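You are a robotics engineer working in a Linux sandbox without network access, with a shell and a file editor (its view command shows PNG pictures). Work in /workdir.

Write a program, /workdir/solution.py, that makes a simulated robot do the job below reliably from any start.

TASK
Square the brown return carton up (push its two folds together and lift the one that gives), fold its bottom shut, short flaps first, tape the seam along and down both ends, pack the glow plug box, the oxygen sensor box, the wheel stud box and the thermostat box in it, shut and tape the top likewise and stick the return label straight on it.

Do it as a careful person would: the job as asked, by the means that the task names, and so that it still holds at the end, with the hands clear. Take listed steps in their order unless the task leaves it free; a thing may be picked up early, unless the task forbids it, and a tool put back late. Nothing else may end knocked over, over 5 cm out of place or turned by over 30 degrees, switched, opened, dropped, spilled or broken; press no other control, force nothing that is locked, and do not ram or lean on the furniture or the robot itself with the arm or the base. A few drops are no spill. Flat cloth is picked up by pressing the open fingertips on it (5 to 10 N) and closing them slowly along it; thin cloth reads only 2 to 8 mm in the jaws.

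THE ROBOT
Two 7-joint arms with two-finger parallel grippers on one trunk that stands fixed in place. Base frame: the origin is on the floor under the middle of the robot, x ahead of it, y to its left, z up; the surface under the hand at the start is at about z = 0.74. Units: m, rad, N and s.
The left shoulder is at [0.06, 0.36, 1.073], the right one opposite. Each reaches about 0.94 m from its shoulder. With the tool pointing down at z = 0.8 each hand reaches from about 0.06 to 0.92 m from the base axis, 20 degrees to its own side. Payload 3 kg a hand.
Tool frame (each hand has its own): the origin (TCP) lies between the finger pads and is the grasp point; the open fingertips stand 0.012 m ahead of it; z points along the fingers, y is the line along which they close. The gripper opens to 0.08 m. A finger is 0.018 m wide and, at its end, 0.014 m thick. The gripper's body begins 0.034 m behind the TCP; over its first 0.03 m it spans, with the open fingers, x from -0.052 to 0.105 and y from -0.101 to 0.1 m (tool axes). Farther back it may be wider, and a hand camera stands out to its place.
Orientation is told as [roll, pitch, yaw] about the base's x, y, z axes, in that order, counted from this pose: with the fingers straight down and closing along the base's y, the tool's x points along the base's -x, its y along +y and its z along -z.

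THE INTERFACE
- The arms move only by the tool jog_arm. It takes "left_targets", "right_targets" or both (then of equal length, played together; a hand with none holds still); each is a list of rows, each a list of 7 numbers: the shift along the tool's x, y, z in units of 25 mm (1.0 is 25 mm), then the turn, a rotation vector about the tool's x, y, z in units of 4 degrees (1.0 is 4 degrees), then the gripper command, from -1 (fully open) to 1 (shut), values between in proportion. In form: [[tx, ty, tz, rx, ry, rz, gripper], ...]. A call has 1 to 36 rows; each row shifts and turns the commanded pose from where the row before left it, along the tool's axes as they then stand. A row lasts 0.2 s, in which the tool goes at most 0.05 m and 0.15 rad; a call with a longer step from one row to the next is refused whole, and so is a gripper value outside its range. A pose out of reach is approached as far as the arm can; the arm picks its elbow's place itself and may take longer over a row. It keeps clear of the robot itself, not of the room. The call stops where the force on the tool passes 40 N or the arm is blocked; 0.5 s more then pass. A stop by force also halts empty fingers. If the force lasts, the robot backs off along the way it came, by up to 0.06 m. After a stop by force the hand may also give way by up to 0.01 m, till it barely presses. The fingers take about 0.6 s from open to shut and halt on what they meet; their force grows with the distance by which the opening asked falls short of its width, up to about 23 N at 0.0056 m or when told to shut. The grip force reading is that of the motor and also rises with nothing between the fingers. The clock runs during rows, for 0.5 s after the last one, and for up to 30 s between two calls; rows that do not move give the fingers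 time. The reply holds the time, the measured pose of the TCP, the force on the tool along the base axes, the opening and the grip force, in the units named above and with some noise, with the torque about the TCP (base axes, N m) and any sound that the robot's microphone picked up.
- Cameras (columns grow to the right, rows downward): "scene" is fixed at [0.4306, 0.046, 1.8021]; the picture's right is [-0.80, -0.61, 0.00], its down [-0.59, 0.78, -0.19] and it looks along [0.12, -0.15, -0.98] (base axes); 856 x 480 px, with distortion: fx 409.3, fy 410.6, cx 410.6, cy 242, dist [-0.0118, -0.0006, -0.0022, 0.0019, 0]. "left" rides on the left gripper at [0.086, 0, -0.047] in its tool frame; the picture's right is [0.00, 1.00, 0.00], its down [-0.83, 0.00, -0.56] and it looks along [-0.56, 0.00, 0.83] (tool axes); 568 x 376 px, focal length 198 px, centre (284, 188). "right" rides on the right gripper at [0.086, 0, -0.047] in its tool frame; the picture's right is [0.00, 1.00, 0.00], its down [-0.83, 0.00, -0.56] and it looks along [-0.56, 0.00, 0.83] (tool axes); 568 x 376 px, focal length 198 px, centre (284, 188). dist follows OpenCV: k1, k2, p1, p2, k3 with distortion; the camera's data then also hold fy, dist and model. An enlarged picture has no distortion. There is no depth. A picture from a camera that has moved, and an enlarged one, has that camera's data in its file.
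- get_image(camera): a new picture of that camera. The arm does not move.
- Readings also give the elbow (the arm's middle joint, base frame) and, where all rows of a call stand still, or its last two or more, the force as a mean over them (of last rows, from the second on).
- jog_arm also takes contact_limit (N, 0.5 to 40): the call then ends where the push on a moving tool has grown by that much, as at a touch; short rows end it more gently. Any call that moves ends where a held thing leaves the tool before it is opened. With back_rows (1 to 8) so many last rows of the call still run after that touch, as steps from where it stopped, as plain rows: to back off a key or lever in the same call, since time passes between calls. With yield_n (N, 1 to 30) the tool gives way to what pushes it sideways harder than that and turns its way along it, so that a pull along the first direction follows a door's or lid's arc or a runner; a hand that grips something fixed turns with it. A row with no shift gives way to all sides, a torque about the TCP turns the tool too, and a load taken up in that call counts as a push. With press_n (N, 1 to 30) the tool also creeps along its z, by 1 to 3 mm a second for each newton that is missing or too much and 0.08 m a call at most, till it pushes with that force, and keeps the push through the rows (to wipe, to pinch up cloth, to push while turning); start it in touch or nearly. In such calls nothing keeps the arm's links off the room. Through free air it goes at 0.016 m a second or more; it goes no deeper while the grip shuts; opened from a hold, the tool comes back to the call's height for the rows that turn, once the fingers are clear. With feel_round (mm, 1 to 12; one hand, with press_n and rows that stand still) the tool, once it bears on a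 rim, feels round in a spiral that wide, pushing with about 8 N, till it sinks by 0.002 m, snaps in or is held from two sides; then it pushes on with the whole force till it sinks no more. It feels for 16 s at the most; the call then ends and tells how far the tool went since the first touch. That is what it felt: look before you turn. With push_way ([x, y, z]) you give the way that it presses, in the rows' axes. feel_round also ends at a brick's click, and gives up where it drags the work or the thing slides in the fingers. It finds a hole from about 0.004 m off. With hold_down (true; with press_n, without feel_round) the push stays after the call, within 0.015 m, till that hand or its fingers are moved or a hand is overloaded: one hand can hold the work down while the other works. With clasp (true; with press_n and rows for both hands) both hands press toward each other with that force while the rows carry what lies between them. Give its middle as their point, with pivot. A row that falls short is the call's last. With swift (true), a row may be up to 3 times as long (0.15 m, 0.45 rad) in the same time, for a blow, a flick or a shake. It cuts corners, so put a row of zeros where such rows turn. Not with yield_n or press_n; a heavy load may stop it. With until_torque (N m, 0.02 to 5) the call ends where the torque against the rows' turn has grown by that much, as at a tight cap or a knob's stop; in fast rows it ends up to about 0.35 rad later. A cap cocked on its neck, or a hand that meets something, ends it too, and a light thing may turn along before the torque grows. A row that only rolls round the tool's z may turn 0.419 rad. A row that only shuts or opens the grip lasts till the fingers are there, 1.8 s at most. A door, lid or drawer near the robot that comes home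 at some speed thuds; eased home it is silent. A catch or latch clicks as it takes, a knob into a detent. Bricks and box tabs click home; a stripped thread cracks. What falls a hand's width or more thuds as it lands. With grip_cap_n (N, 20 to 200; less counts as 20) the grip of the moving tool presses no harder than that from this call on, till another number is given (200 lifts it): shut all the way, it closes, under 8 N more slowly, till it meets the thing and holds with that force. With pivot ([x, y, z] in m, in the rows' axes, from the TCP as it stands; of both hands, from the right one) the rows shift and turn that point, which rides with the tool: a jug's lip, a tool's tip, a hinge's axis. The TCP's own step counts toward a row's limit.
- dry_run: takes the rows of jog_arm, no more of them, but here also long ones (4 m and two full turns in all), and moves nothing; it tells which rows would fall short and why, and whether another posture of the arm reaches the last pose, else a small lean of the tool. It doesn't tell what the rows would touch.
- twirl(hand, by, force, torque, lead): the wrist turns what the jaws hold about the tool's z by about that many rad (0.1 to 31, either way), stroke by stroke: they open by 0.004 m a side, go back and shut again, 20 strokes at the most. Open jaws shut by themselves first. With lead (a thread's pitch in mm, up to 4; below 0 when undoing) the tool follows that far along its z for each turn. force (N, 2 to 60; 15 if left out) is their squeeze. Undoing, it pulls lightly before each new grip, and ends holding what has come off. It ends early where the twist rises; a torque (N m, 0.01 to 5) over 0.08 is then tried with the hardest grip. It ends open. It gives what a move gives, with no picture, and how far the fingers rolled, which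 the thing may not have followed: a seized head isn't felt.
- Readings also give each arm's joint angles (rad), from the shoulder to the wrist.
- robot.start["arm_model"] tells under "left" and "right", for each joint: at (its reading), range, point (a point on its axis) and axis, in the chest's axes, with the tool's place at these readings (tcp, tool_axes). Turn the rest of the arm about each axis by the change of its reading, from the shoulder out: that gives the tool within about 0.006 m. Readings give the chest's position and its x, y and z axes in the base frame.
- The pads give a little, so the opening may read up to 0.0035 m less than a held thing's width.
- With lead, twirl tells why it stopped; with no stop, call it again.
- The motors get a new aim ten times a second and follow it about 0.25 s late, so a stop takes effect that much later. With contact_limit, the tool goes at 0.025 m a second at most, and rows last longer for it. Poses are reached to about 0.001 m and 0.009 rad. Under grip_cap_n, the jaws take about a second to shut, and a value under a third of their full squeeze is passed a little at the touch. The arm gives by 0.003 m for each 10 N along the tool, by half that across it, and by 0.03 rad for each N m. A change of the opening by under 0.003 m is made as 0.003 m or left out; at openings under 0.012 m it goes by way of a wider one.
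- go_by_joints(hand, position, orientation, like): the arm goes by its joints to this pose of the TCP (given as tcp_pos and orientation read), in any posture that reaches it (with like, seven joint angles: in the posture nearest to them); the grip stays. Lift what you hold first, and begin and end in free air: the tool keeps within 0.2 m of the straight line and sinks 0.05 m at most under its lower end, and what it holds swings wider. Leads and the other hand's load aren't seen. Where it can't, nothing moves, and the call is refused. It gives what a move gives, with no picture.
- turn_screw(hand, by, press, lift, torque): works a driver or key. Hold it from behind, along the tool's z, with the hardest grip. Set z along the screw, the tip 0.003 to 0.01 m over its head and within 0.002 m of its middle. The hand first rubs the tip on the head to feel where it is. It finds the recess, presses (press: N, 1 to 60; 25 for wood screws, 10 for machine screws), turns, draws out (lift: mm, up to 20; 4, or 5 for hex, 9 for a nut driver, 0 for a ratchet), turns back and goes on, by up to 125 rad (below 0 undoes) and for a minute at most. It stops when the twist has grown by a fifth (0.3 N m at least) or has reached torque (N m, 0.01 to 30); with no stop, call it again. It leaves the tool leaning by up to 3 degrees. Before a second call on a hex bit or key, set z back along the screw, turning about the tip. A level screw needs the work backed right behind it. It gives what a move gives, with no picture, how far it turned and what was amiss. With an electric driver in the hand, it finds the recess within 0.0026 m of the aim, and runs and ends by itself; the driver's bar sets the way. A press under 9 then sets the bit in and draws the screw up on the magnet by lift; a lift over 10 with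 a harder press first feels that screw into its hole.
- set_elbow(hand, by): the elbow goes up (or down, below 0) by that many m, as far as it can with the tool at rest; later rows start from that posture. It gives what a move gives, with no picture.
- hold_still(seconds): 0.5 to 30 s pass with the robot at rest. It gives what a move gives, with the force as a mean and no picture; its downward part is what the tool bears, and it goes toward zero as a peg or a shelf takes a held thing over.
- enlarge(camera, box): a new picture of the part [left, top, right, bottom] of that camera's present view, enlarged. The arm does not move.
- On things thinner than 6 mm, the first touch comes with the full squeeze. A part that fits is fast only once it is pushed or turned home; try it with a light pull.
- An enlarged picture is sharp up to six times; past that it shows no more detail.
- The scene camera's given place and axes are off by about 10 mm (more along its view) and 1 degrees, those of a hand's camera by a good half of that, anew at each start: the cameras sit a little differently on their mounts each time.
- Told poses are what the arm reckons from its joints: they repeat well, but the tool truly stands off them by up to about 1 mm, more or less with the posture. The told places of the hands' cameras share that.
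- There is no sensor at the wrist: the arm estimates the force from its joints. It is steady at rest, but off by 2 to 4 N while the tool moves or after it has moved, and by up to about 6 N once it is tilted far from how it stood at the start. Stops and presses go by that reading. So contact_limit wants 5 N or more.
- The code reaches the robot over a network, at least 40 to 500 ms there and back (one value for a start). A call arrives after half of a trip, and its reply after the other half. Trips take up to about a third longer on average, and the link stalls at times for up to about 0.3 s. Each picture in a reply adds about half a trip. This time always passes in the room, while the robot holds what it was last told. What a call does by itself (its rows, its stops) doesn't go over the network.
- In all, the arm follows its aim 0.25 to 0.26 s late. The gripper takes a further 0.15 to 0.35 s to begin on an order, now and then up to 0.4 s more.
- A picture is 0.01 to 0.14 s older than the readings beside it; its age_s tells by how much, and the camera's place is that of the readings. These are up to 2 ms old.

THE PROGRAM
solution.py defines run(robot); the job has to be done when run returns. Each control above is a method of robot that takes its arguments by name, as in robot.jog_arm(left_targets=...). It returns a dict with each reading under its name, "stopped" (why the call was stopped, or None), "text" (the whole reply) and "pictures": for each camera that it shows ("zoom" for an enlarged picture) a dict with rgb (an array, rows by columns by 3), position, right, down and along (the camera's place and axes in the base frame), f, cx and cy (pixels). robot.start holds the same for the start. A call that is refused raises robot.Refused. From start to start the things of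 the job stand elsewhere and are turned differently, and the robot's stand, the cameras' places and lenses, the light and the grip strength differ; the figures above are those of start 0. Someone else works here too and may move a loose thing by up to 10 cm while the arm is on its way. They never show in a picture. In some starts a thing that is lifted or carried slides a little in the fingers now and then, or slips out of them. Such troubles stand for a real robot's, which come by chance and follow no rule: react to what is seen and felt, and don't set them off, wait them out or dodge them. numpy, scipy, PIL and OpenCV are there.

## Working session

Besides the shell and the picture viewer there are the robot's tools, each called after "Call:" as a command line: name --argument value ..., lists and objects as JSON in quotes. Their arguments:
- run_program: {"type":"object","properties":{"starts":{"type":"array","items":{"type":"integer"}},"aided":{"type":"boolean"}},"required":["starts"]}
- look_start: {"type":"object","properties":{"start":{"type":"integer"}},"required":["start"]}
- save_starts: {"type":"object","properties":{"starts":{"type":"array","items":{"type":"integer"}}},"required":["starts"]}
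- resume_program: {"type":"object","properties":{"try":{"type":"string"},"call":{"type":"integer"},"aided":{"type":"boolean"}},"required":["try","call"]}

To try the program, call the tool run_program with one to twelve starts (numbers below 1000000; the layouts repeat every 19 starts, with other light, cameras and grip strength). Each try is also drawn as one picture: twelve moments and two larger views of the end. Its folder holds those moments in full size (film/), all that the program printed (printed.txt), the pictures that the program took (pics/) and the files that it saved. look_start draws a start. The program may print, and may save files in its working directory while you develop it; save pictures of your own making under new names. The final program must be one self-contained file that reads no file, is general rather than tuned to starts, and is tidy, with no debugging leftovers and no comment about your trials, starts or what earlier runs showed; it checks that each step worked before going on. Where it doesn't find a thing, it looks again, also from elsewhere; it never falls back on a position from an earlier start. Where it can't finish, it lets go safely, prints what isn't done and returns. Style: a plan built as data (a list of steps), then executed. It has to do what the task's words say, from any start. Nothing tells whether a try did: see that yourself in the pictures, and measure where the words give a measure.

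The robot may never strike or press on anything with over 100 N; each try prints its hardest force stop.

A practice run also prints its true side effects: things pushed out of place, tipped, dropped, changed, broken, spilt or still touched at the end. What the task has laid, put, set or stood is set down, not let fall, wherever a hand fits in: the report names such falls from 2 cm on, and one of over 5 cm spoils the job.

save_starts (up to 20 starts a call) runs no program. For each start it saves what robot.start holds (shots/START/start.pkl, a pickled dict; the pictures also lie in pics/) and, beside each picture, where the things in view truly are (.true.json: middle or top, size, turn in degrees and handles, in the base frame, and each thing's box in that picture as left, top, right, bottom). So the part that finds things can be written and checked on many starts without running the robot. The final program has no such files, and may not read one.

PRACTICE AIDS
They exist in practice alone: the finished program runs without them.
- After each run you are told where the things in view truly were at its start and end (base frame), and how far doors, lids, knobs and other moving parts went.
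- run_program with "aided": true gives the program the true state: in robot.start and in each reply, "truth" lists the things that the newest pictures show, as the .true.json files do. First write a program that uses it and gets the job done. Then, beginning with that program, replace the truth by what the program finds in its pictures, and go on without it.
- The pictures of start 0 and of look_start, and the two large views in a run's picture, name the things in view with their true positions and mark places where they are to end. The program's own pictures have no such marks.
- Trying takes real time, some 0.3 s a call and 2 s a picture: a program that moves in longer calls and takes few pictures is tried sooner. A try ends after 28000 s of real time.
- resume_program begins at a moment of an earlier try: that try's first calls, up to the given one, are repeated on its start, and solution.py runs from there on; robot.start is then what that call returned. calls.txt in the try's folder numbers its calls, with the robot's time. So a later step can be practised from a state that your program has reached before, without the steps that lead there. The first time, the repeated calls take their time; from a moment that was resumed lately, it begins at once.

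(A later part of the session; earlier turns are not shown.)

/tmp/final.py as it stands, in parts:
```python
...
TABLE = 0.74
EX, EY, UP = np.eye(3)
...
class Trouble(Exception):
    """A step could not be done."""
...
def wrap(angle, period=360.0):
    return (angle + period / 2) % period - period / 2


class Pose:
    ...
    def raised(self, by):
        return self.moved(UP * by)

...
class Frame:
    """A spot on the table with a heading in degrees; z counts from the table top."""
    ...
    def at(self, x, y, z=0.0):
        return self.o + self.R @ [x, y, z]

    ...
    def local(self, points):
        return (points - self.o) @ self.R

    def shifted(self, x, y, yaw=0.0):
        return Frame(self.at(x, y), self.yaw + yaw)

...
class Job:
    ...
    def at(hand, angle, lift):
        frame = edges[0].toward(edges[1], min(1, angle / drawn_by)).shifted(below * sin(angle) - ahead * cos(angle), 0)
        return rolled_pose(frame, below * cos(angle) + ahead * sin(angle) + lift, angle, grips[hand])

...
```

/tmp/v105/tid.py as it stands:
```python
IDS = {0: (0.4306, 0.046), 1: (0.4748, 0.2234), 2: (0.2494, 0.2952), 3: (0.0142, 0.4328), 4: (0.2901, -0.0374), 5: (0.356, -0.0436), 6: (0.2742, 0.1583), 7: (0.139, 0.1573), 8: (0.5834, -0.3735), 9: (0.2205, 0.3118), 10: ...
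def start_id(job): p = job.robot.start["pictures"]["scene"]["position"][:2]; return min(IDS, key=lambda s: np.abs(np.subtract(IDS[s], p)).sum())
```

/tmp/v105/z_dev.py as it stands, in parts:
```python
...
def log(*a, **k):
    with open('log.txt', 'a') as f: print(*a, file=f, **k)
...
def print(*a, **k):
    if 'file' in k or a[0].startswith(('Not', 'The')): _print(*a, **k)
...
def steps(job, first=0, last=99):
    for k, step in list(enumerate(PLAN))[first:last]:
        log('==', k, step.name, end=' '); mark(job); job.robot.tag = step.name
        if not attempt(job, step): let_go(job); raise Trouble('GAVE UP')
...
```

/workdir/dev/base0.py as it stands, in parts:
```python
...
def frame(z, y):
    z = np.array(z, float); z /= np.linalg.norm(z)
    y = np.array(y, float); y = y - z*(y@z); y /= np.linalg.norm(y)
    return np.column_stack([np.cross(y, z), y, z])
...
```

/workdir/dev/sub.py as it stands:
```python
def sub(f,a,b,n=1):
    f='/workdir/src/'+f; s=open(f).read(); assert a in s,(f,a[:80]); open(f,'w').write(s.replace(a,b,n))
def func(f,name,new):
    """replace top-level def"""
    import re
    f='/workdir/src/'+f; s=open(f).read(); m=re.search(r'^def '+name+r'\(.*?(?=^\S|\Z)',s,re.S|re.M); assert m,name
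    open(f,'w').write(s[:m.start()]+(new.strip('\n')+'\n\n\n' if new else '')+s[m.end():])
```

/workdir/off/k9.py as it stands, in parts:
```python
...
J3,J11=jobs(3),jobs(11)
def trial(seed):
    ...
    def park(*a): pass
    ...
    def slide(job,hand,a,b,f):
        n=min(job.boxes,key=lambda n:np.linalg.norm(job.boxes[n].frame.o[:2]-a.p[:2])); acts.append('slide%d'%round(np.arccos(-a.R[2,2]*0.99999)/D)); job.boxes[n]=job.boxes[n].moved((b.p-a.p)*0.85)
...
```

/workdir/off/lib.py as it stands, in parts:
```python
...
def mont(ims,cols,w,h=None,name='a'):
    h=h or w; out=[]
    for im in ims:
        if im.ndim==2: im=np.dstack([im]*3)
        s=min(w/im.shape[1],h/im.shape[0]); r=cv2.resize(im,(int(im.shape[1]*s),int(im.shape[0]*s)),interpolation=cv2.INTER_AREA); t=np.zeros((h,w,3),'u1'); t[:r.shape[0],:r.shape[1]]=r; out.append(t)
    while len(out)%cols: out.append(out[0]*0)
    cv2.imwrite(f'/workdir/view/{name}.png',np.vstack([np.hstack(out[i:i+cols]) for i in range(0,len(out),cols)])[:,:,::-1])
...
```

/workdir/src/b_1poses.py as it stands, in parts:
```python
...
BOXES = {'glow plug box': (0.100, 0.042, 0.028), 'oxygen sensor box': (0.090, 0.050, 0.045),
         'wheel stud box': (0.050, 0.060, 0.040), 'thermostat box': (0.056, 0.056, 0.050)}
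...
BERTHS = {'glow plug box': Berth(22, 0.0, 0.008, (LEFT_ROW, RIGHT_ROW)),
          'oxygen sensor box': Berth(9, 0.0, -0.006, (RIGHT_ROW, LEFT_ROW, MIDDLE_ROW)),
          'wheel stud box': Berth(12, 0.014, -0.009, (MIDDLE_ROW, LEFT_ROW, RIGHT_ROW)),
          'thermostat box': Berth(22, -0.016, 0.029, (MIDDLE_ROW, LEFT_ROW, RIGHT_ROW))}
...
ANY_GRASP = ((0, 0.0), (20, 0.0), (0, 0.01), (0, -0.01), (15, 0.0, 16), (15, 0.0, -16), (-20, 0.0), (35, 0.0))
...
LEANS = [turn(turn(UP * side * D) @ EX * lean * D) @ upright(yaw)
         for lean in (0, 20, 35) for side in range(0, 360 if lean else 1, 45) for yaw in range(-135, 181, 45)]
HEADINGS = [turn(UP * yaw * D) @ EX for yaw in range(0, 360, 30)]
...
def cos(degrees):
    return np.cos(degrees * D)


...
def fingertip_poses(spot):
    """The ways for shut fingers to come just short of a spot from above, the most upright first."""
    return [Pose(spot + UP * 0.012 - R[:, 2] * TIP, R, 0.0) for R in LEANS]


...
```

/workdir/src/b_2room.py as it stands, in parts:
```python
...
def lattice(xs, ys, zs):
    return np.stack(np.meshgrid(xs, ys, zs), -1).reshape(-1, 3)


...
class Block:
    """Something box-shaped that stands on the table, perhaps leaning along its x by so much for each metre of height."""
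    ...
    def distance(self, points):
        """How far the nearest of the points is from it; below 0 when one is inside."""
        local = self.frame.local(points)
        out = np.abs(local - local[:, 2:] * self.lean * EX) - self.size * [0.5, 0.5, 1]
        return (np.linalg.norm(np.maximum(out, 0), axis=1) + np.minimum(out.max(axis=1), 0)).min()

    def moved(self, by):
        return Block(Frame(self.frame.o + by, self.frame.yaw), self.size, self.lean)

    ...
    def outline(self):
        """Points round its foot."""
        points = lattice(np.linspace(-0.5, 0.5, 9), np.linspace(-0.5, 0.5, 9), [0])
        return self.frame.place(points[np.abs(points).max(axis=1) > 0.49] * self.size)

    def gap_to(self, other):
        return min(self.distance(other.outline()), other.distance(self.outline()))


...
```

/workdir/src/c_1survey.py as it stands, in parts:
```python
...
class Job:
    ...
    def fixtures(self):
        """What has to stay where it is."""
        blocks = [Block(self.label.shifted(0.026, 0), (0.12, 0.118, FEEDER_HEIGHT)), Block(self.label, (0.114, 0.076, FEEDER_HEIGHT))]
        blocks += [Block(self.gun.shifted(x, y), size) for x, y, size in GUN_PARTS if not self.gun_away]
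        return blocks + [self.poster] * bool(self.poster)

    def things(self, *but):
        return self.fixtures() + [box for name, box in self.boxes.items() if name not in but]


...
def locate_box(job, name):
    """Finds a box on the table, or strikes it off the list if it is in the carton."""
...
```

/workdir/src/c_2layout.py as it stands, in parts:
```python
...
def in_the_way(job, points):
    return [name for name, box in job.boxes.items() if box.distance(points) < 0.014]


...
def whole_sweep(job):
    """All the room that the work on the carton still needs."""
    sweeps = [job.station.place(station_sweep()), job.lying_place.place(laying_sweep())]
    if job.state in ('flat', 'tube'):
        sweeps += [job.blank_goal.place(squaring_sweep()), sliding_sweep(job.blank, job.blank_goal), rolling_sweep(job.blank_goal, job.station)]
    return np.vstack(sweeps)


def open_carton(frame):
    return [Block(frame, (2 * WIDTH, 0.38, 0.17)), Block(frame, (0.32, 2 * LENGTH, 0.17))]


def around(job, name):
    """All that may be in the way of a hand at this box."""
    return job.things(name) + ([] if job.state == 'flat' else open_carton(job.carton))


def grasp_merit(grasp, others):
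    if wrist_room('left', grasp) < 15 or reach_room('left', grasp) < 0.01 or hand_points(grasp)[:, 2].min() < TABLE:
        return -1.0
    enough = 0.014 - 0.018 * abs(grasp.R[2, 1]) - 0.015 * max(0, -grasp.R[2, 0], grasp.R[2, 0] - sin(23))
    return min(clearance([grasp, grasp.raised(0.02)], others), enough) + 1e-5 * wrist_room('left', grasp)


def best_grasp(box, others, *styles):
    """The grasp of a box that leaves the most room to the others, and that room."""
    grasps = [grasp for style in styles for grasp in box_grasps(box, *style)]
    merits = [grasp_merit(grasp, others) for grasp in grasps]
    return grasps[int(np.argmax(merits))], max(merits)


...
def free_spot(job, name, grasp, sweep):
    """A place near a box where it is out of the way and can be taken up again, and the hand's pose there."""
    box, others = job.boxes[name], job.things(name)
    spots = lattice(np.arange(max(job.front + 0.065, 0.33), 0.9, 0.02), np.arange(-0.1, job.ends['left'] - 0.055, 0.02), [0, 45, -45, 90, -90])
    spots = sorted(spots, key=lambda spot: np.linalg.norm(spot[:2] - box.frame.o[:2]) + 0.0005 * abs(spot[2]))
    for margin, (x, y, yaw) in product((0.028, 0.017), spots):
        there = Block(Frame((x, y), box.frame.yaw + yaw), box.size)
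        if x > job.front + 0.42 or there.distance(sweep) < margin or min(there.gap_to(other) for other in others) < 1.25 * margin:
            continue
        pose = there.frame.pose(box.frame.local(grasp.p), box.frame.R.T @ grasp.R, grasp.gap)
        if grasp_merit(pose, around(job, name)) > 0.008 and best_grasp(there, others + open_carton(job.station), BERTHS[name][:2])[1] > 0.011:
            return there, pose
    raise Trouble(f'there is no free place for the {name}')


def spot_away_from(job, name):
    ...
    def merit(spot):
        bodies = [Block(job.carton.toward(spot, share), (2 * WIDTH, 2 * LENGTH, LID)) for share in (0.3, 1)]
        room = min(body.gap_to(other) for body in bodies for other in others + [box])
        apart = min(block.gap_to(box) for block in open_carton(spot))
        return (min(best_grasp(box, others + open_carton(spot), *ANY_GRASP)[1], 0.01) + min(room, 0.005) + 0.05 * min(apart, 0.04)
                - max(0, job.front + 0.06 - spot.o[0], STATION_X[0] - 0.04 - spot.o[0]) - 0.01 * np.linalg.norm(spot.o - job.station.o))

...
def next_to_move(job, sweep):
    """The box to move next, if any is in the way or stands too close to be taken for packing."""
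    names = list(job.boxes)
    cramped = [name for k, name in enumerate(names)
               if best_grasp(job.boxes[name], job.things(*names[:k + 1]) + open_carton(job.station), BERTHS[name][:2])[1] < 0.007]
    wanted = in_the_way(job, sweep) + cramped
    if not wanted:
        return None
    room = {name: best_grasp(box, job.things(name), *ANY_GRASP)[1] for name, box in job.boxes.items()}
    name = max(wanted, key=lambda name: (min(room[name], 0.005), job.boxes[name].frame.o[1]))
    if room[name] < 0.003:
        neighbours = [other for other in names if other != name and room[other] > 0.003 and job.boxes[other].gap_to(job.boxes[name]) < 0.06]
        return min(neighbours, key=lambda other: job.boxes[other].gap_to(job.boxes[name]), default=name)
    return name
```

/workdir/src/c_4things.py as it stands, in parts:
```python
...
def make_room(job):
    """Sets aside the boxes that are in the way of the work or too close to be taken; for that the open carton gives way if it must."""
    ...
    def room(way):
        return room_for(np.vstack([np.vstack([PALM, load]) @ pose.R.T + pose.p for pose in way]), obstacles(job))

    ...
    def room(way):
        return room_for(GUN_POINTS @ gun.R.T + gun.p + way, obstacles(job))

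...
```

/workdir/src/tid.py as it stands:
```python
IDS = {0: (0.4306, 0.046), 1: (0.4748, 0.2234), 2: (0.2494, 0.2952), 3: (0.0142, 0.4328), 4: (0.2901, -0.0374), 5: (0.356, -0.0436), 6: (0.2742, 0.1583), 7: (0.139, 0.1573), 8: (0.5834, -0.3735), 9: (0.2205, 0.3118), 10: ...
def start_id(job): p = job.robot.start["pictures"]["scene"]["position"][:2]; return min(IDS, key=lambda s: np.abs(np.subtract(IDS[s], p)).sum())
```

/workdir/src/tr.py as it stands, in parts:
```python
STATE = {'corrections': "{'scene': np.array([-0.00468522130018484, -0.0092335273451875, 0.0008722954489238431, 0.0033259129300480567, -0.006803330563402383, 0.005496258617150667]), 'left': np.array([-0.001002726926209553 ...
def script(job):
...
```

```bash
cd /workdir && python3 - <<'E'
exec(open('/workdir/dev/sub.py').read())
sub('c_2layout.py','''def around(job, name):''','''def packing_site(job):
    return open_carton(job.station) + (open_carton(job.carton) if job.state == 'top wide open' else [])


def around(job, name):''')
sub('c_2layout.py','others + open_carton(job.station), BERTHS','others + packing_site(job), BERTHS')
sub('c_2layout.py','''+ 1]) + open_carton(job.station), BERTHS''','''+ 1]) + packing_site(job), BERTHS''')
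sub('c_2layout.py','''    if room[name] < 0.003:
        neighbours = [other for other in names if other != name and room[other] > 0.003 and job.boxes[other].gap_to(job.boxes[name]) < 0.06]
        return min(neighbours, key=lambda other: job.boxes[other].gap_to(job.boxes[name]), default=name)
    return name''','''    neighbours = [other for other in names if room[name] < 0.003 < room[other]
                  and job.boxes[other].gap_to(job.boxes[name]) < (0.06 if best_grasp(job.boxes[name], job.fixtures(), *ANY_GRASP)[1] > 0.003 else 0.02)]
    return min(neighbours, key=lambda other: job.boxes[other].gap_to(job.boxes[name])) if neighbours and not way_to_draw(job, name) else name''')
E
cat > off/k10.py <<'E'
import sys; sys.argv=sys.argv[:1]
exec(open('/workdir/off/k9.py').read())
_w=way_to_draw
def way_to_draw(job,name):
    w=_w(job,name)
    if w is None:
        box,others=job.boxes[name],around(job,name)
        print('  at',box.frame.o[:2],round(box.frame.yaw),box.size,'gaps',np.round([box.gap_to(o) for o in others],3),'press',max(grasp_merit(p.raised(-0.012),others) for p in fingertip_poses(box.frame.at(0,0,box.size[2]))),'carton',job.station.local(job.carton.o) if job.carton else None)
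    return w
for s in (49,111,131,185,213,254,391,512,569,592,595,624,716,726): print(trial(s)[:7])
E
python3 off/k10.py
```

```text
(49, 1, 16, 'glow plug box', [-0.06, 0.1], ['slide0'], True)
(111, 0, 18, 'oxygen sensor box', [-0.07, -0.06], ['aside', 'slide0', 'there is no free place for the oxygen sensor box'], False)
  at [0.71 0.03] 355 [0.09 0.04 0.05] gaps [0.01 0.03 0.53 0.51 0.59 0.59 0.12 0.14 0.15 0.02 0.07] press 0.015006284723203275 carton [ 0.01 -0.    0.  ]
  at [0.71 0.03] 355 [0.09 0.04 0.05] gaps [0.01 0.03 0.53 0.51 0.59 0.59 0.12 0.14 0.15 0.05 0.07] press 0.015456284723203274 carton [-0.02 -0.    0.  ]
(131, 2, 5, 'oxygen sensor box', [0.03, -0.1], ['tow', 'no room oxygen sensor box'], False)
(185, 2, 4, 'oxygen sensor box', [-0.07, 0.08], ['slide0', 'aside'], True)
(213, 0, 14, 'glow plug box', [-0.08, -0.01], ['aside', 'slide20', 'aside'], True)
(254, 2, 8, 'oxygen sensor box', [-0.28, 0.02], ['aside'], True)
(391, 1, 16, 'glow plug box', [-0.07, 0.08], ['slide0', 'aside'], True)
  at [0.74 0.07] 98 [0.09 0.04 0.05] gaps [ 0.01 -0.    0.59  0.57  0.63  0.65  0.13  0.12  0.04  0.01  0.04] press 0.006989448286863829 carton [0.02 0.   0.  ]
(512, 2, 18, 'oxygen sensor box', [-0.07, -0.06], ['tow', 'slide0', 'aside', 'tow'], True)
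(569, 2, 18, 'oxygen sensor box', [-0.03, 0.1], ['slide20', 'aside'], True)
(592, 1, 7, 'oxygen sensor box', [-0.09, 0.03], ['slide0', 'aside'], True)
  at [0.94 0.18] 154 [0.06 0.06 0.05] gaps [0.06 0.08 0.62 0.61 0.71 0.66 0.2  0.24 0.21] press -1.0 carton [-0.01  0.01  0.  ]
  at [0.94 0.18] 154 [0.06 0.06 0.05] gaps [0.06 0.08 0.62 0.61 0.71 0.66 0.2  0.24 0.21] press -1.0 carton [-0.01  0.01  0.  ]
(595, 1, 8, 'thermostat box', [0.03, 0.15], ['tow', 'no room thermostat box'], False)
(624, 0, 18, 'oxygen sensor box', [-0.07, -0.07], ['aside', 'slide0', 'there is no free place for the oxygen sensor box'], False)
  at [0.73 0.07] 94 [0.09 0.04 0.05] gaps [0.05 0.02 0.59 0.57 0.62 0.66 0.22 0.03 0.15 0.01 0.04] press 0.008317768958090997 carton [0. 0. 0.]
(716, 2, 10, 'oxygen sensor box', [-0.1, -0.03], ['tow', 'slide0', 'aside', 'tow'], True)
(726, 0, 14, 'glow plug box', [-0.11, -0.01], ['aside', 'slide0', 'aside'], True)
```

```bash
cd /workdir && cat > off/k10.py <<'E'
import sys; sys.argv=sys.argv[:1]
exec(open('/workdir/off/k9.py').read())
ims=[]
def draw(job,sweep):
    im=np.full((480,560,3),255,'u1'); px=lambda p:np.int32(np.c_[(0.5-p[:,1])*700,(1.08-p[:,0])*700])
    for p in px(sweep[sweep[:,2]<TABLE+0.07]): cv2.circle(im,tuple(map(int,p)),1,(150,150,150),-1)
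    for b in open_carton(job.station): cv2.polylines(im,[cv2.convexHull(px(b.outline()))],True,(200,120,0),1)
    for b in job.fixtures(): cv2.polylines(im,[cv2.convexHull(px(b.outline()))],True,(0,0,0),1)
    for n,b in job.boxes.items(): cv2.fillPoly(im,[cv2.convexHull(px(b.outline()))],{'g':(0,150,0),'o':(0,0,255),'w':(255,120,0),'t':(220,200,0)}[n[0]])
    cv2.polylines(im,[px(np.array([[job.front,-1],[job.front,job.ends['left']],[2,job.ends['left']]]))],False,(255,0,0),1); ims.append(im)
_f=free_spot
def free_spot(job,n,g,sweep):
    try: return _f(job,n,g,sweep)
    except Trouble: draw(job,sweep); raise
draw(J3[18],whole_sweep(J3[18]))
for s in (111,): print(trial(s)[:7])
draw(J11[18],whole_sweep(J11[18])); mont(ims,3,480,412)
print({l:(round(j.front,2),round(j.ends['left'],2)) for l,j in J3.items()})
E
python3 off/k10.py | sed 's/np.float64//g'
```

```text
(111, 0, 18, 'oxygen sensor box', [-0.07, -0.06], ['aside', 'slide0', 'there is no free place for the oxygen sensor box'], False)
{7: (0.35, 0.39), 8: (0.54, 0.39), 9: (0.4, 0.44), 11: (0.35, 0.44), 12: (0.45, 0.34), 13: (0.49, 0.4), 18: (0.49, 0.35), 2: (0.4, 0.45), 3: (0.4, 0.35), 4: (0.45, 0.35), 5: (0.45, 0.4), 6: (0.25, 0.39), 10: (0.49, 0.4), 0: (0.4, 0.4), 1: (0.49, 0.49), 14: (0.4, 0.44), 15: (0.45, 0.3), 16: (0.45, 0.39), 17: (0.44, 0.35)}
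```

View /workdir/view/a.png

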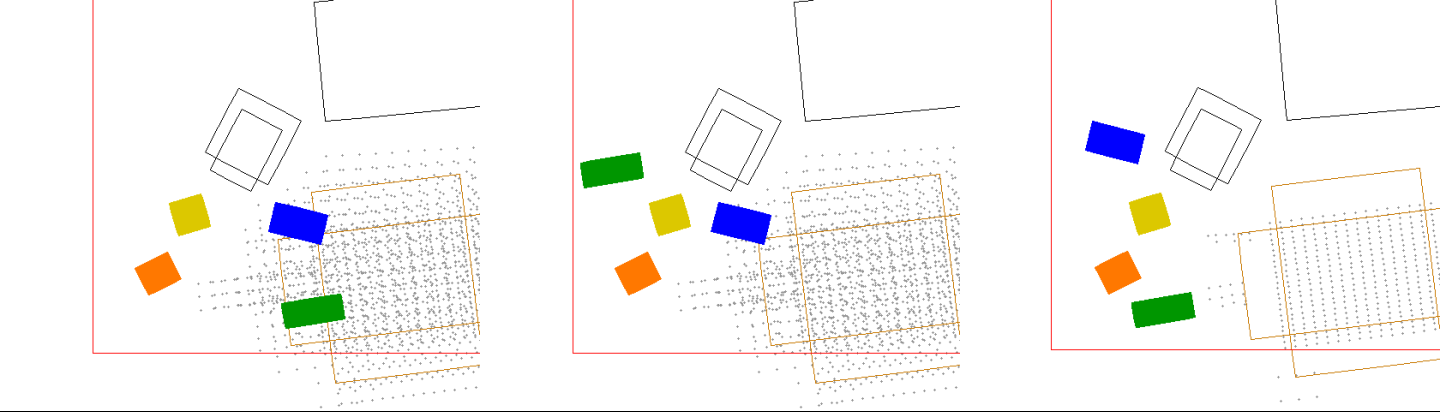

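```bash
cd /workdir && python3 - <<'E'
exec(open('/workdir/dev/sub.py').read())
func('c_2layout.py','free_spot','''def packing_room(job, name, box):
    """The room that the hand will have at a box when its turn comes to be packed."""
    gone = list(BOXES)[:list(BOXES).index(name) + 1]
    cartons = open_carton(job.station) + (open_carton(job.carton) if job.state == 'top wide open' else [])
    return best_grasp(box, job.things(*gone) + cartons, BERTHS[name][:2])[1]


def free_spot(job, name, grasp, sweep):
    """A place near a box where it is out of the way and can be taken up again, and the hand's pose there."""
    box, others = job.boxes[name], job.things(name)
    spots = lattice(np.arange(max(job.front + 0.065, 0.33), min(job.front + 0.42, 0.9), 0.02),
                    np.arange(-0.1, job.ends['left'] - 0.055, 0.02), range(-135, 181, 45))
    spots = sorted(spots, key=lambda spot: np.linalg.norm(spot[:2] - box.frame.o[:2]) + 0.0005 * abs(spot[2]))
    for (margin, gap, room), (x, y, yaw) in product(((0.028, 0.035, 0.008), (0.017, 0.021, 0.008), (0.017, 0.01, 0.005)), spots):
        there = Block(Frame((x, y), box.frame.yaw + yaw), box.size)
        if there.distance(sweep) > margin and all(there.gap_to(other) > gap for other in others):
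            pose = there.frame.pose(box.frame.local(grasp.p), box.frame.R.T @ grasp.R, grasp.gap)
            if grasp_merit(pose, around(job, name)) > room and packing_room(job, name, there) > room + 0.003:
                return there, pose
    raise Trouble(f'there is no free place for the {name}')
''')
sub('c_2layout.py','''def packing_site(job):
    return open_carton(job.station) + (open_carton(job.carton) if job.state == 'top wide open' else [])


''','')
sub('c_2layout.py','''    names = list(job.boxes)
    cramped = [name for k, name in enumerate(names)
               if best_grasp(job.boxes[name], job.things(*names[:k + 1]) + packing_site(job), BERTHS[name][:2])[1] < 0.007]
    wanted = in_the_way(job, sweep) + cramped
''','''    wanted = in_the_way(job, sweep) + [name for name, box in job.boxes.items() if packing_room(job, name, box) < 0.006]
''')
sub('c_2layout.py','[other for other in names if room','[other for other in job.boxes if room')
sub('c_2layout.py','0.05 * min(apart, 0.04)','0.05 * min(apart, 0.07)')
E
time OMP_NUM_THREADS=1 python3 off/k9.py 1140; cat > off/k10.py <<'E'
import sys; sys.argv=sys.argv[:1]
exec(open('/workdir/off/k9.py').read())
trial(0)
for l in sorted(J3):
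    job=copy.deepcopy(J3[l]); out=[]
    def set_aside(job,n,sweep,h):
        g,room=best_grasp(job.boxes[n],around(job,n),*ANY_GRASP); old=job.boxes[n]
        job.boxes[n],_=free_spot(job,n,g,sweep); out.append((n[0],job.boxes[n].frame.o[:2].round(2).tolist(),round(job.boxes[n].frame.yaw-old.frame.yaw)))
    make_room(job); print(l,out)
E
python3 off/k10.py
```

```text
0 380 fail 0 Counter({'aside': 369, 'slide0': 19, 'slide20': 5}) tmax 4.3
1 380 fail 1 Counter({'aside': 93, 'tow': 23, 'slide20': 14, 'slide0': 13, 'slide35': 7, 'no room thermostat box': 1}) tmax 1.3
2 380 fail 0 Counter({'aside': 250, 'tow': 132, 'slide20': 27, 'slide0': 16, 'slide35': 16}) tmax 2.1
(595, 1, 8, 'thermostat box', [0.03, 0.15], ['tow', 'no room thermostat box'])
0 [('t', [0.54, 0.24], 0), ('o', [0.76, 0.24], 0), ('g', [0.66, 0.3], 0)]
1 [('o', [0.8, 0.36], 0)]
2 [('g', [0.54, 0.14], 0)]
3 [('o', [0.47, 0.1], -45), ('t', [0.47, 0.22], 0), ('g', [0.75, 0.26], 0)]
4 [('t', [0.81, 0.16], 0)]
5 [('g', [0.51, 0.28], 0), ('t', [0.63, 0.24], 0), ('o', [0.81, 0.26], 45)]
6 [('o', [0.51, 0.26], 0)]
7 [('t', [0.51, 0.22], 0), ('g', [0.41, 0.32], 0)]
8 [('g', [0.76, 0.24], 0), ('w', [0.68, 0.32], -45), ('t', [0.84, 0.2], -90), ('g', [0.78, 0.3], 0)]
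9 [('t', [0.48, 0.14], 0)]
10 [('w', [0.7, 0.16], 0), ('g', [0.56, 0.12], -45), ('o', [0.8, 0.24], 0)]
11 [('g', [0.65, 0.26], 0)]
12 [('g', [0.63, 0.1], 45), ('w', [0.75, 0.16], 45)]
13 [('o', [0.58, 0.26], 0)]
14 [('t', [0.46, 0.38], 0), ('g', [0.58, 0.16], 90)]
15 [('t', [0.65, 0.12], 0), ('g', [0.51, 0.22], -45), ('o', [0.75, 0.16], -45)]
16 [('t', [0.51, 0.18], 0), ('g', [0.61, 0.16], 45), ('o', [0.57, 0.28], 0)]
17 [('o', [0.55, 0.2], 0)]
18 [('o', [0.84, 0.24], 0), ('g', [0.56, 0.14], 0)]
real	5m1.824s
user	9m56.240s
sys	0m0.081s
```

```bash
cd /workdir && python3 - <<'E'
exec(open('/workdir/dev/sub.py').read())
sub('b_1poses.py','for lean in (0, 20, 35) for side','for lean in (0, 20, 35, 50) for side')
E
cat > src/t9.py <<'E'
def script(job):
    steps(job, 0, 3); rng = np.random.default_rng(start_id(job)); park(job, 'right')
    for lean, name in zip((0, 20, 35, 50, 35, 0, 0, 20), list(BOXES) + list(BOXES)[1:] + list(BOXES)[:1]):
        box, others = job.boxes[name], job.things(name) + [Block(job.blank.shifted(0, -0.085), (0.272, 0.41, 0.01))]
        poses = [k for k, R in enumerate(LEANS) if abs(R[2, 2] + cos(lean)) < 0.01]
        for _ in range(400):
            h = HEADINGS[rng.integers(12)]; way = h * 0.06; x, y, _ = box.frame.o + way
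            pose = fingertip_poses(box.frame.at(0, 0, box.size[2]) - h * 0.006)[poses[rng.integers(len(poses))]]
            if x > job.front + 0.06 and y < job.ends['left'] - 0.07 and all(box.moved(way * s).gap_to(o) > 0.01 for o in others for s in (0.5, 1)) and all(grasp_merit(pose.moved(way * s - UP * 0.012), others) > 0.003 for s in (0, 0.5, 1)): break
        else: log('none', name); continue
        slide(job, 'left', pose, pose.moved(way), 7); locate_box(job, name); new = job.boxes[name]
        log('>', name, lean, 'dir in box', np.round(h @ box.frame.R, 1)[:2], 'tool z along', round(pose.R[:, 2] @ h, 2), 'miss', np.int32((new.frame.o - box.frame.o - way)[:2] * 1000), 'turn', round(wrap(new.frame.yaw - box.frame.yaw, 90)), new.size[2] == box.size[2])
E
src/B tid.py t9.py
```

```text
(no output)
```

Call:
run_program --starts '[1,14]' --aided true

```text
start 1: the program ran to its end; ended at 196 s after 164 calls; force stops 0; side effects: none; picture: runs/109_start1/film.png
truly, at the start (base frame, m): brown return carton middle [0.7, -0.065, 0.742], turned -90.0 degrees; glow plug box middle [0.552, 0.184, 0.754], turned 175.0 degrees; brown return carton inside top [0.655, -0.065, 0.828], turned -90.0 degrees; oxygen sensor box middle [0.688, 0.144, 0.762], turned -120.0 degrees; wheel stud box middle [0.594, 0.322, 0.76], turned -155.0 degrees; thermostat box middle [0.68, 0.349, 0.765], turned -151.0 degrees; return label middle [0.805, 0.195, 0.815], turned -90.0 degrees; brown return carton back bottom flap middle [0.606, -0.235, 0.752], turned to 0.0 degrees (shut 90.0, open 0.0); brown return carton back wall middle [0.7, -0.235, 0.752], turned to 178.0 degrees (shut 90.0, open 0.0); brown return carton front bottom flap middle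 [0.606, -0.065, 0.742], turned to 0.0 degrees (shut 90.0, open 0.0); brown return carton left bottom flap middle [0.61, -0.03, 0.749], turned to 0.0 degrees (shut 90.0, open 0.0); brown return carton back top flap middle [0.794, -0.235, 0.752], turned to 0.0 degrees (shut 90.0, open 0.0); brown return carton left wall middle [0.7, -0.03, 0.749], turned to 2.0 degrees (shut 90.0, open 0.0); brown return carton front top flap middle [0.794, -0.065, 0.742], turned to 0.0 degrees (shut 90.0, open 0.0); brown return carton left top flap middle [0.79, -0.03, 0.749], turned to 0.0 degrees (shut 90.0, open 0.0); red tape gun middle [0.714, -0.488, 0.769], turned 5.0 degrees
truly, at the end (base frame, m): brown return carton middle [0.7, -0.065, 0.742], turned -90.0 degrees; glow plug box middle [0.582, 0.235, 0.754], turned 175.0 degrees; brown return carton inside top [0.655, -0.065, 0.828], turned -90.0 degrees; oxygen sensor box middle [0.676, 0.18, 0.762], turned -119.0 degrees; wheel stud box middle [0.595, 0.322, 0.76], turned -155.0 degrees; thermostat box middle [0.684, 0.415, 0.765], turned -152.0 degrees; return label middle [0.805, 0.195, 0.815], turned -90.0 degrees; label feeder middle [0.831, 0.195, 0.777], turned -90.0 degrees
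truly, parts that move: brown return carton back bottom flap turns from 90 (shut) to 0 (open) degrees: 0 at the start, 0 to 0 on the way, 0 at the end; brown return carton back wall turns from 90 (shut) to 0 (open) degrees: 178 at the start, 178 to 178 on the way, 178 at the end; brown return carton front bottom flap turns from 90 (shut) to 0 (open) degrees: 0 at the start, 0 to 0 on the way, 0 at the end; brown return carton left bottom flap turns from 90 (shut) to 0 (open) degrees: 0 at the start, 0 to 0 on the way, 0 at the end; brown return carton back top flap turns from 90 (shut) to 0 (open) degrees: 0 at the start, 0 to 0 on the way, 0 at the end; brown return carton left wall turns from 90 (shut) to 0 (open) degrees: 2 at the start, 2 to 2 on the way, 2 at the end; brown return carton front top flap turns from 90 (shut) to 0 (open) degrees: 0 at the start, 0 to 0 on the way, 0 at the end; brown return carton left top flap turns from 90 (shut) to 0 (open) degrees: 0 at the start, 0 to 0 on the way, 0 at the end

start 14: the program ran to its end; ended at 190 s after 118 calls; force stops 1, the hardest at 40 N; side effects: pr sensor is still touched; picture: runs/109_start14/film.png
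truly, at the start (base frame, m): brown return carton middle [0.567, -0.111, 0.742], turned -81.0 degrees; glow plug box middle [0.603, 0.12, 0.754], turned -102.0 degrees; brown return carton inside top [0.523, -0.118, 0.828], turned -81.0 degrees; oxygen sensor box middle [0.524, 0.293, 0.762], turned -149.0 degrees; wheel stud box middle [0.646, 0.28, 0.76], turned -98.0 degrees; thermostat box middle [0.512, 0.183, 0.765], turned 178.0 degrees; return label middle [0.737, 0.144, 0.815], turned -100.0 degrees; brown return carton back top flap middle [0.687, -0.264, 0.752], turned to 0.0 degrees (shut 90.0, open 0.0); brown return carton back wall middle [0.594, -0.279, 0.752], turned to 178.0 degrees (shut 90.0, open 0.0); brown return carton front top flap middle [0.66, -0.097, 0.742], turned to 0.0 degrees (shut 90.0, open 0.0); brown return carton left top flap middle [0.651, -0.062, 0.749], turned to 0.0 degrees (shut 90.0, open 0.0); brown return carton left wall middle [0.562, -0.077, 0.749], turned to 2.0 degrees (shut 90.0, open 0.0); brown return carton back bottom flap middle [0.501, -0.294, 0.752], turned to 0.0 degrees (shut 90.0, open 0.0); brown return carton front bottom flap middle [0.475, -0.126, 0.742], turned to 0.0 degrees (shut 90.0, open 0.0); brown return carton left bottom flap middle [0.473, -0.091, 0.749], turned to 0.0 degrees (shut 90.0, open 0.0); red tape gun middle [0.691, -0.468, 0.769], turned 24.0 degrees
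truly, at the end (base frame, m): brown return carton middle [0.567, -0.111, 0.742], turned -81.0 degrees; glow plug box middle [0.603, 0.177, 0.754], turned -102.0 degrees; brown return carton inside top [0.523, -0.118, 0.828], turned -81.0 degrees; oxygen sensor box middle [0.613, 0.346, 0.762], turned -148.0 degrees; wheel stud box middle [0.706, 0.28, 0.76], turned -98.0 degrees; thermostat box middle [0.511, 0.182, 0.765], turned 178.0 degrees; return label middle [0.737, 0.144, 0.815], turned -100.0 degrees; label feeder middle [0.763, 0.139, 0.777], turned -100.0 degrees; water pump box middle [1.01, 0.32, 0.805], turned -85.0 degrees; brown return carton left top flap middle [0.651, -0.062, 0.749], turned to 0.0 degrees (shut 90.0, open 0.0); brown return carton left wall middle [0.562, -0.077, 0.749], turned to 2.0 degrees (shut 90.0, open 0.0); brown return carton front top flap middle [0.66, -0.097, 0.742], turned to 0.0 degrees (shut 90.0, open 0.0)
truly, parts that move: brown return carton back top flap turns from 90 (shut) to 0 (open) degrees: 0 at the start, 0 to 0 on the way, 0 at the end; brown return carton back wall turns from 90 (shut) to 0 (open) degrees: 178 at the start, 178 to 178 on the way, 178 at the end; brown return carton front top flap turns from 90 (shut) to 0 (open) degrees: 0 at the start, 0 to 0 on the way, 0 at the end; brown return carton left top flap turns from 90 (shut) to 0 (open) degrees: 0 at the start, 0 to 0 on the way, 0 at the end; brown return carton left wall turns from 90 (shut) to 0 (open) degrees: 2 at the start, 2 to 2 on the way, 2 at the end; brown return carton back bottom flap turns from 90 (shut) to 0 (open) degrees: 0 at the start, 0 to 0 on the way, 0 at the end; brown return carton front bottom flap turns from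 90 (shut) to 0 (open) degrees: 0 at the start, 0 to 0 on the way, 0 at the end; brown return carton left bottom flap turns from 90 (shut) to 0 (open) degrees: 0 at the start, 0 to 0 on the way, 0 at the end
```

```bash
cd /workdir; for s in 1 14; do tail -n +5 runs/109_start$s/log.txt | sed 's/, /,/g; s/@@.*//' | cut -c1-150; done
```

```text
#65   MOVED glow plug box [29 50  0] 0
#65 t=58 nudged | l e=[1,-1,4] F=[0,-1,7] g=0.0 
> glow plug box 0 dir in box [-0.4 -0.9] tool z along 0.0 miss [ 0 -1] turn 0 True
#80   MOVED oxygen sensor box [ 1 59  0] 0
#80 t=76 nudged | l e=[1,-1,4] F=[1,1,6] g=0.0 
> oxygen sensor box 20 dir in box [0.9 0.5] tool z along 0.0 miss [ 0 -1] turn -1 True
#94   MOVED wheel stud box [-29  49   0] 0
#94 t=96 nudged | l e=[1,-1,4] F=[5,-3,10] g=0.0 
> wheel stud box 35 dir in box [ 0.1 -1. ] tool z along -0.5 miss [ 0 -1] turn 0 True
#109   MOVED thermostat box [ 7 13 14] -2
#109 t=119 nudged | l e=[1,1,3] F=[1,2,7] g=0.0 
#110   MOVED thermostat box [ -3  -8 -14] 1
> thermostat box 50 dir in box [0.9 0.5] tool z along -0.66 miss [-25 -45] turn -1 True
#122   MOVED oxygen sensor box [-12 -23   0] 1
#122 t=140 nudged | l e=[0,1,1] F=[1,1,2] g=0.0 
> oxygen sensor box 35 dir in box [-1. -0.] tool z along -0.29 miss [17 29] turn 2 True
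#139   MOVED wheel stud box [ 30 -50   0] 0
#139 t=168 nudged | l e=[1,0,3] F=[-1,5,6] g=0.0 
> wheel stud box 0 dir in box [-0.1  1. ] tool z along 0.0 miss [0 1] turn 0 True
#159   MOVED thermostat box [ 1 61  0] 0
#159 t=191 nudged | l e=[1,0,4] F=[2,1,6] g=0.0 
> thermostat box 0 dir in box [0.5 0.9] tool z along 0.0 miss [0 0] turn 0 True
none glow plug box
END 164 t=196
#60   MOVED glow plug box [ 1 56  0] 0
#60 t=84 nudged | l e=[0,1,1] F=[0,-3,1] g=0.0 
> glow plug box 0 dir in box [1.  0.2] tool z along 0.0 miss [ 1 -3] turn 0 True
#74   MOVED oxygen sensor box [30 50  0] 0
#74 t=111 nudged | l e=[0,0,2] F=[0,-2,4] g=0.0 
> oxygen sensor box 20 dir in box [0.9 0.5] tool z along -0.33 miss [0 0] turn 0 True
#89   MOVED wheel stud box [58  0  0] 0
#89 t=139 nudged | l e=[-1,0,4] F=[-7,-1,8] g=0.0 
> wheel stud box 35 dir in box [-0.1  1. ] tool z along 0.57 miss [0 0] turn 0 True
#102   MOVED thermostat box [ 0 11  8] 0
#102 t=164 nudged | l e=[1,-1,1] F=[-2,-2,4] g=0.0 
#103   MOVED thermostat box [ -1 -12  -8] 0
> thermostat box 50 dir in box [1. 0.] tool z along 0.54 miss [  0 -60] turn -1 True
#116   MOVED oxygen sensor box [58  2  0] 1
#116   !jog_arm stopped in row 8 (left hand): F passed its limit at 40 N 
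 ~~~~~^^^^^^^^^^^^^^^^^^^^^^^^^^^^^^^^^^^^^^^
  File "solution.py",line 1644,in slide
    job.arms.move(**{hand: goal.raised(-sunk)},step=0.008)
    ~~~~~~~~~~~~~^^^^^^^^^^^^^^^^^^^^^^^^^^^^^^^^^^^^^^^^^^
  File "solution.py",line 219,in move
    raise Trouble('a move was cut short: ' + why)
<run_path>.Trouble: a move was cut short: stopped in row 8 (left hand): the force on the tool passed its limit at 40 N (the readings are from after th

#118   S fail carton=[567,-111,742]/-81/0 glow=[603,177,754]/-102/0 thermostat=[511,182,765]/178/0
END 118 t=188
```

```bash
cd /workdir && grep -n "for lean in" src/*.py && sed -n '/^def slide/,/^def [a-z_]*(/p' src/c_4things.py
```

```text
src/b_1poses.py:32:         for lean in (0, 20, 35, 50) for side in range(0, 360 if lean else 1, 45) for yaw in range(-135, 181, 45)]
src/c_3carton.py:33:        lean = next((lean for lean in (0, 10, 20) if reach_room('left', sliding_pose(blank, 'left', 0, lean)) > 0.02), 30)
def slide(job, hand, pose, goal, force):
    """Presses the fingertips on a thing and draws it along the table."""
    job.arms.travel(0.36, **{hand: pose.raised(0.02)})
    job.arms.move(**{hand: pose}, step=0.004, contact_limit=9)
    sunk = bear_down(job, force, 0.03, hand)[hand]
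    job.arms.move(**{hand: goal.raised(-sunk)}, step=0.008)
    say(job, 'nudged', [hand])
    lift_hands(job, 0.05, hand)


def hover_over_box(job, name, *styles):
```

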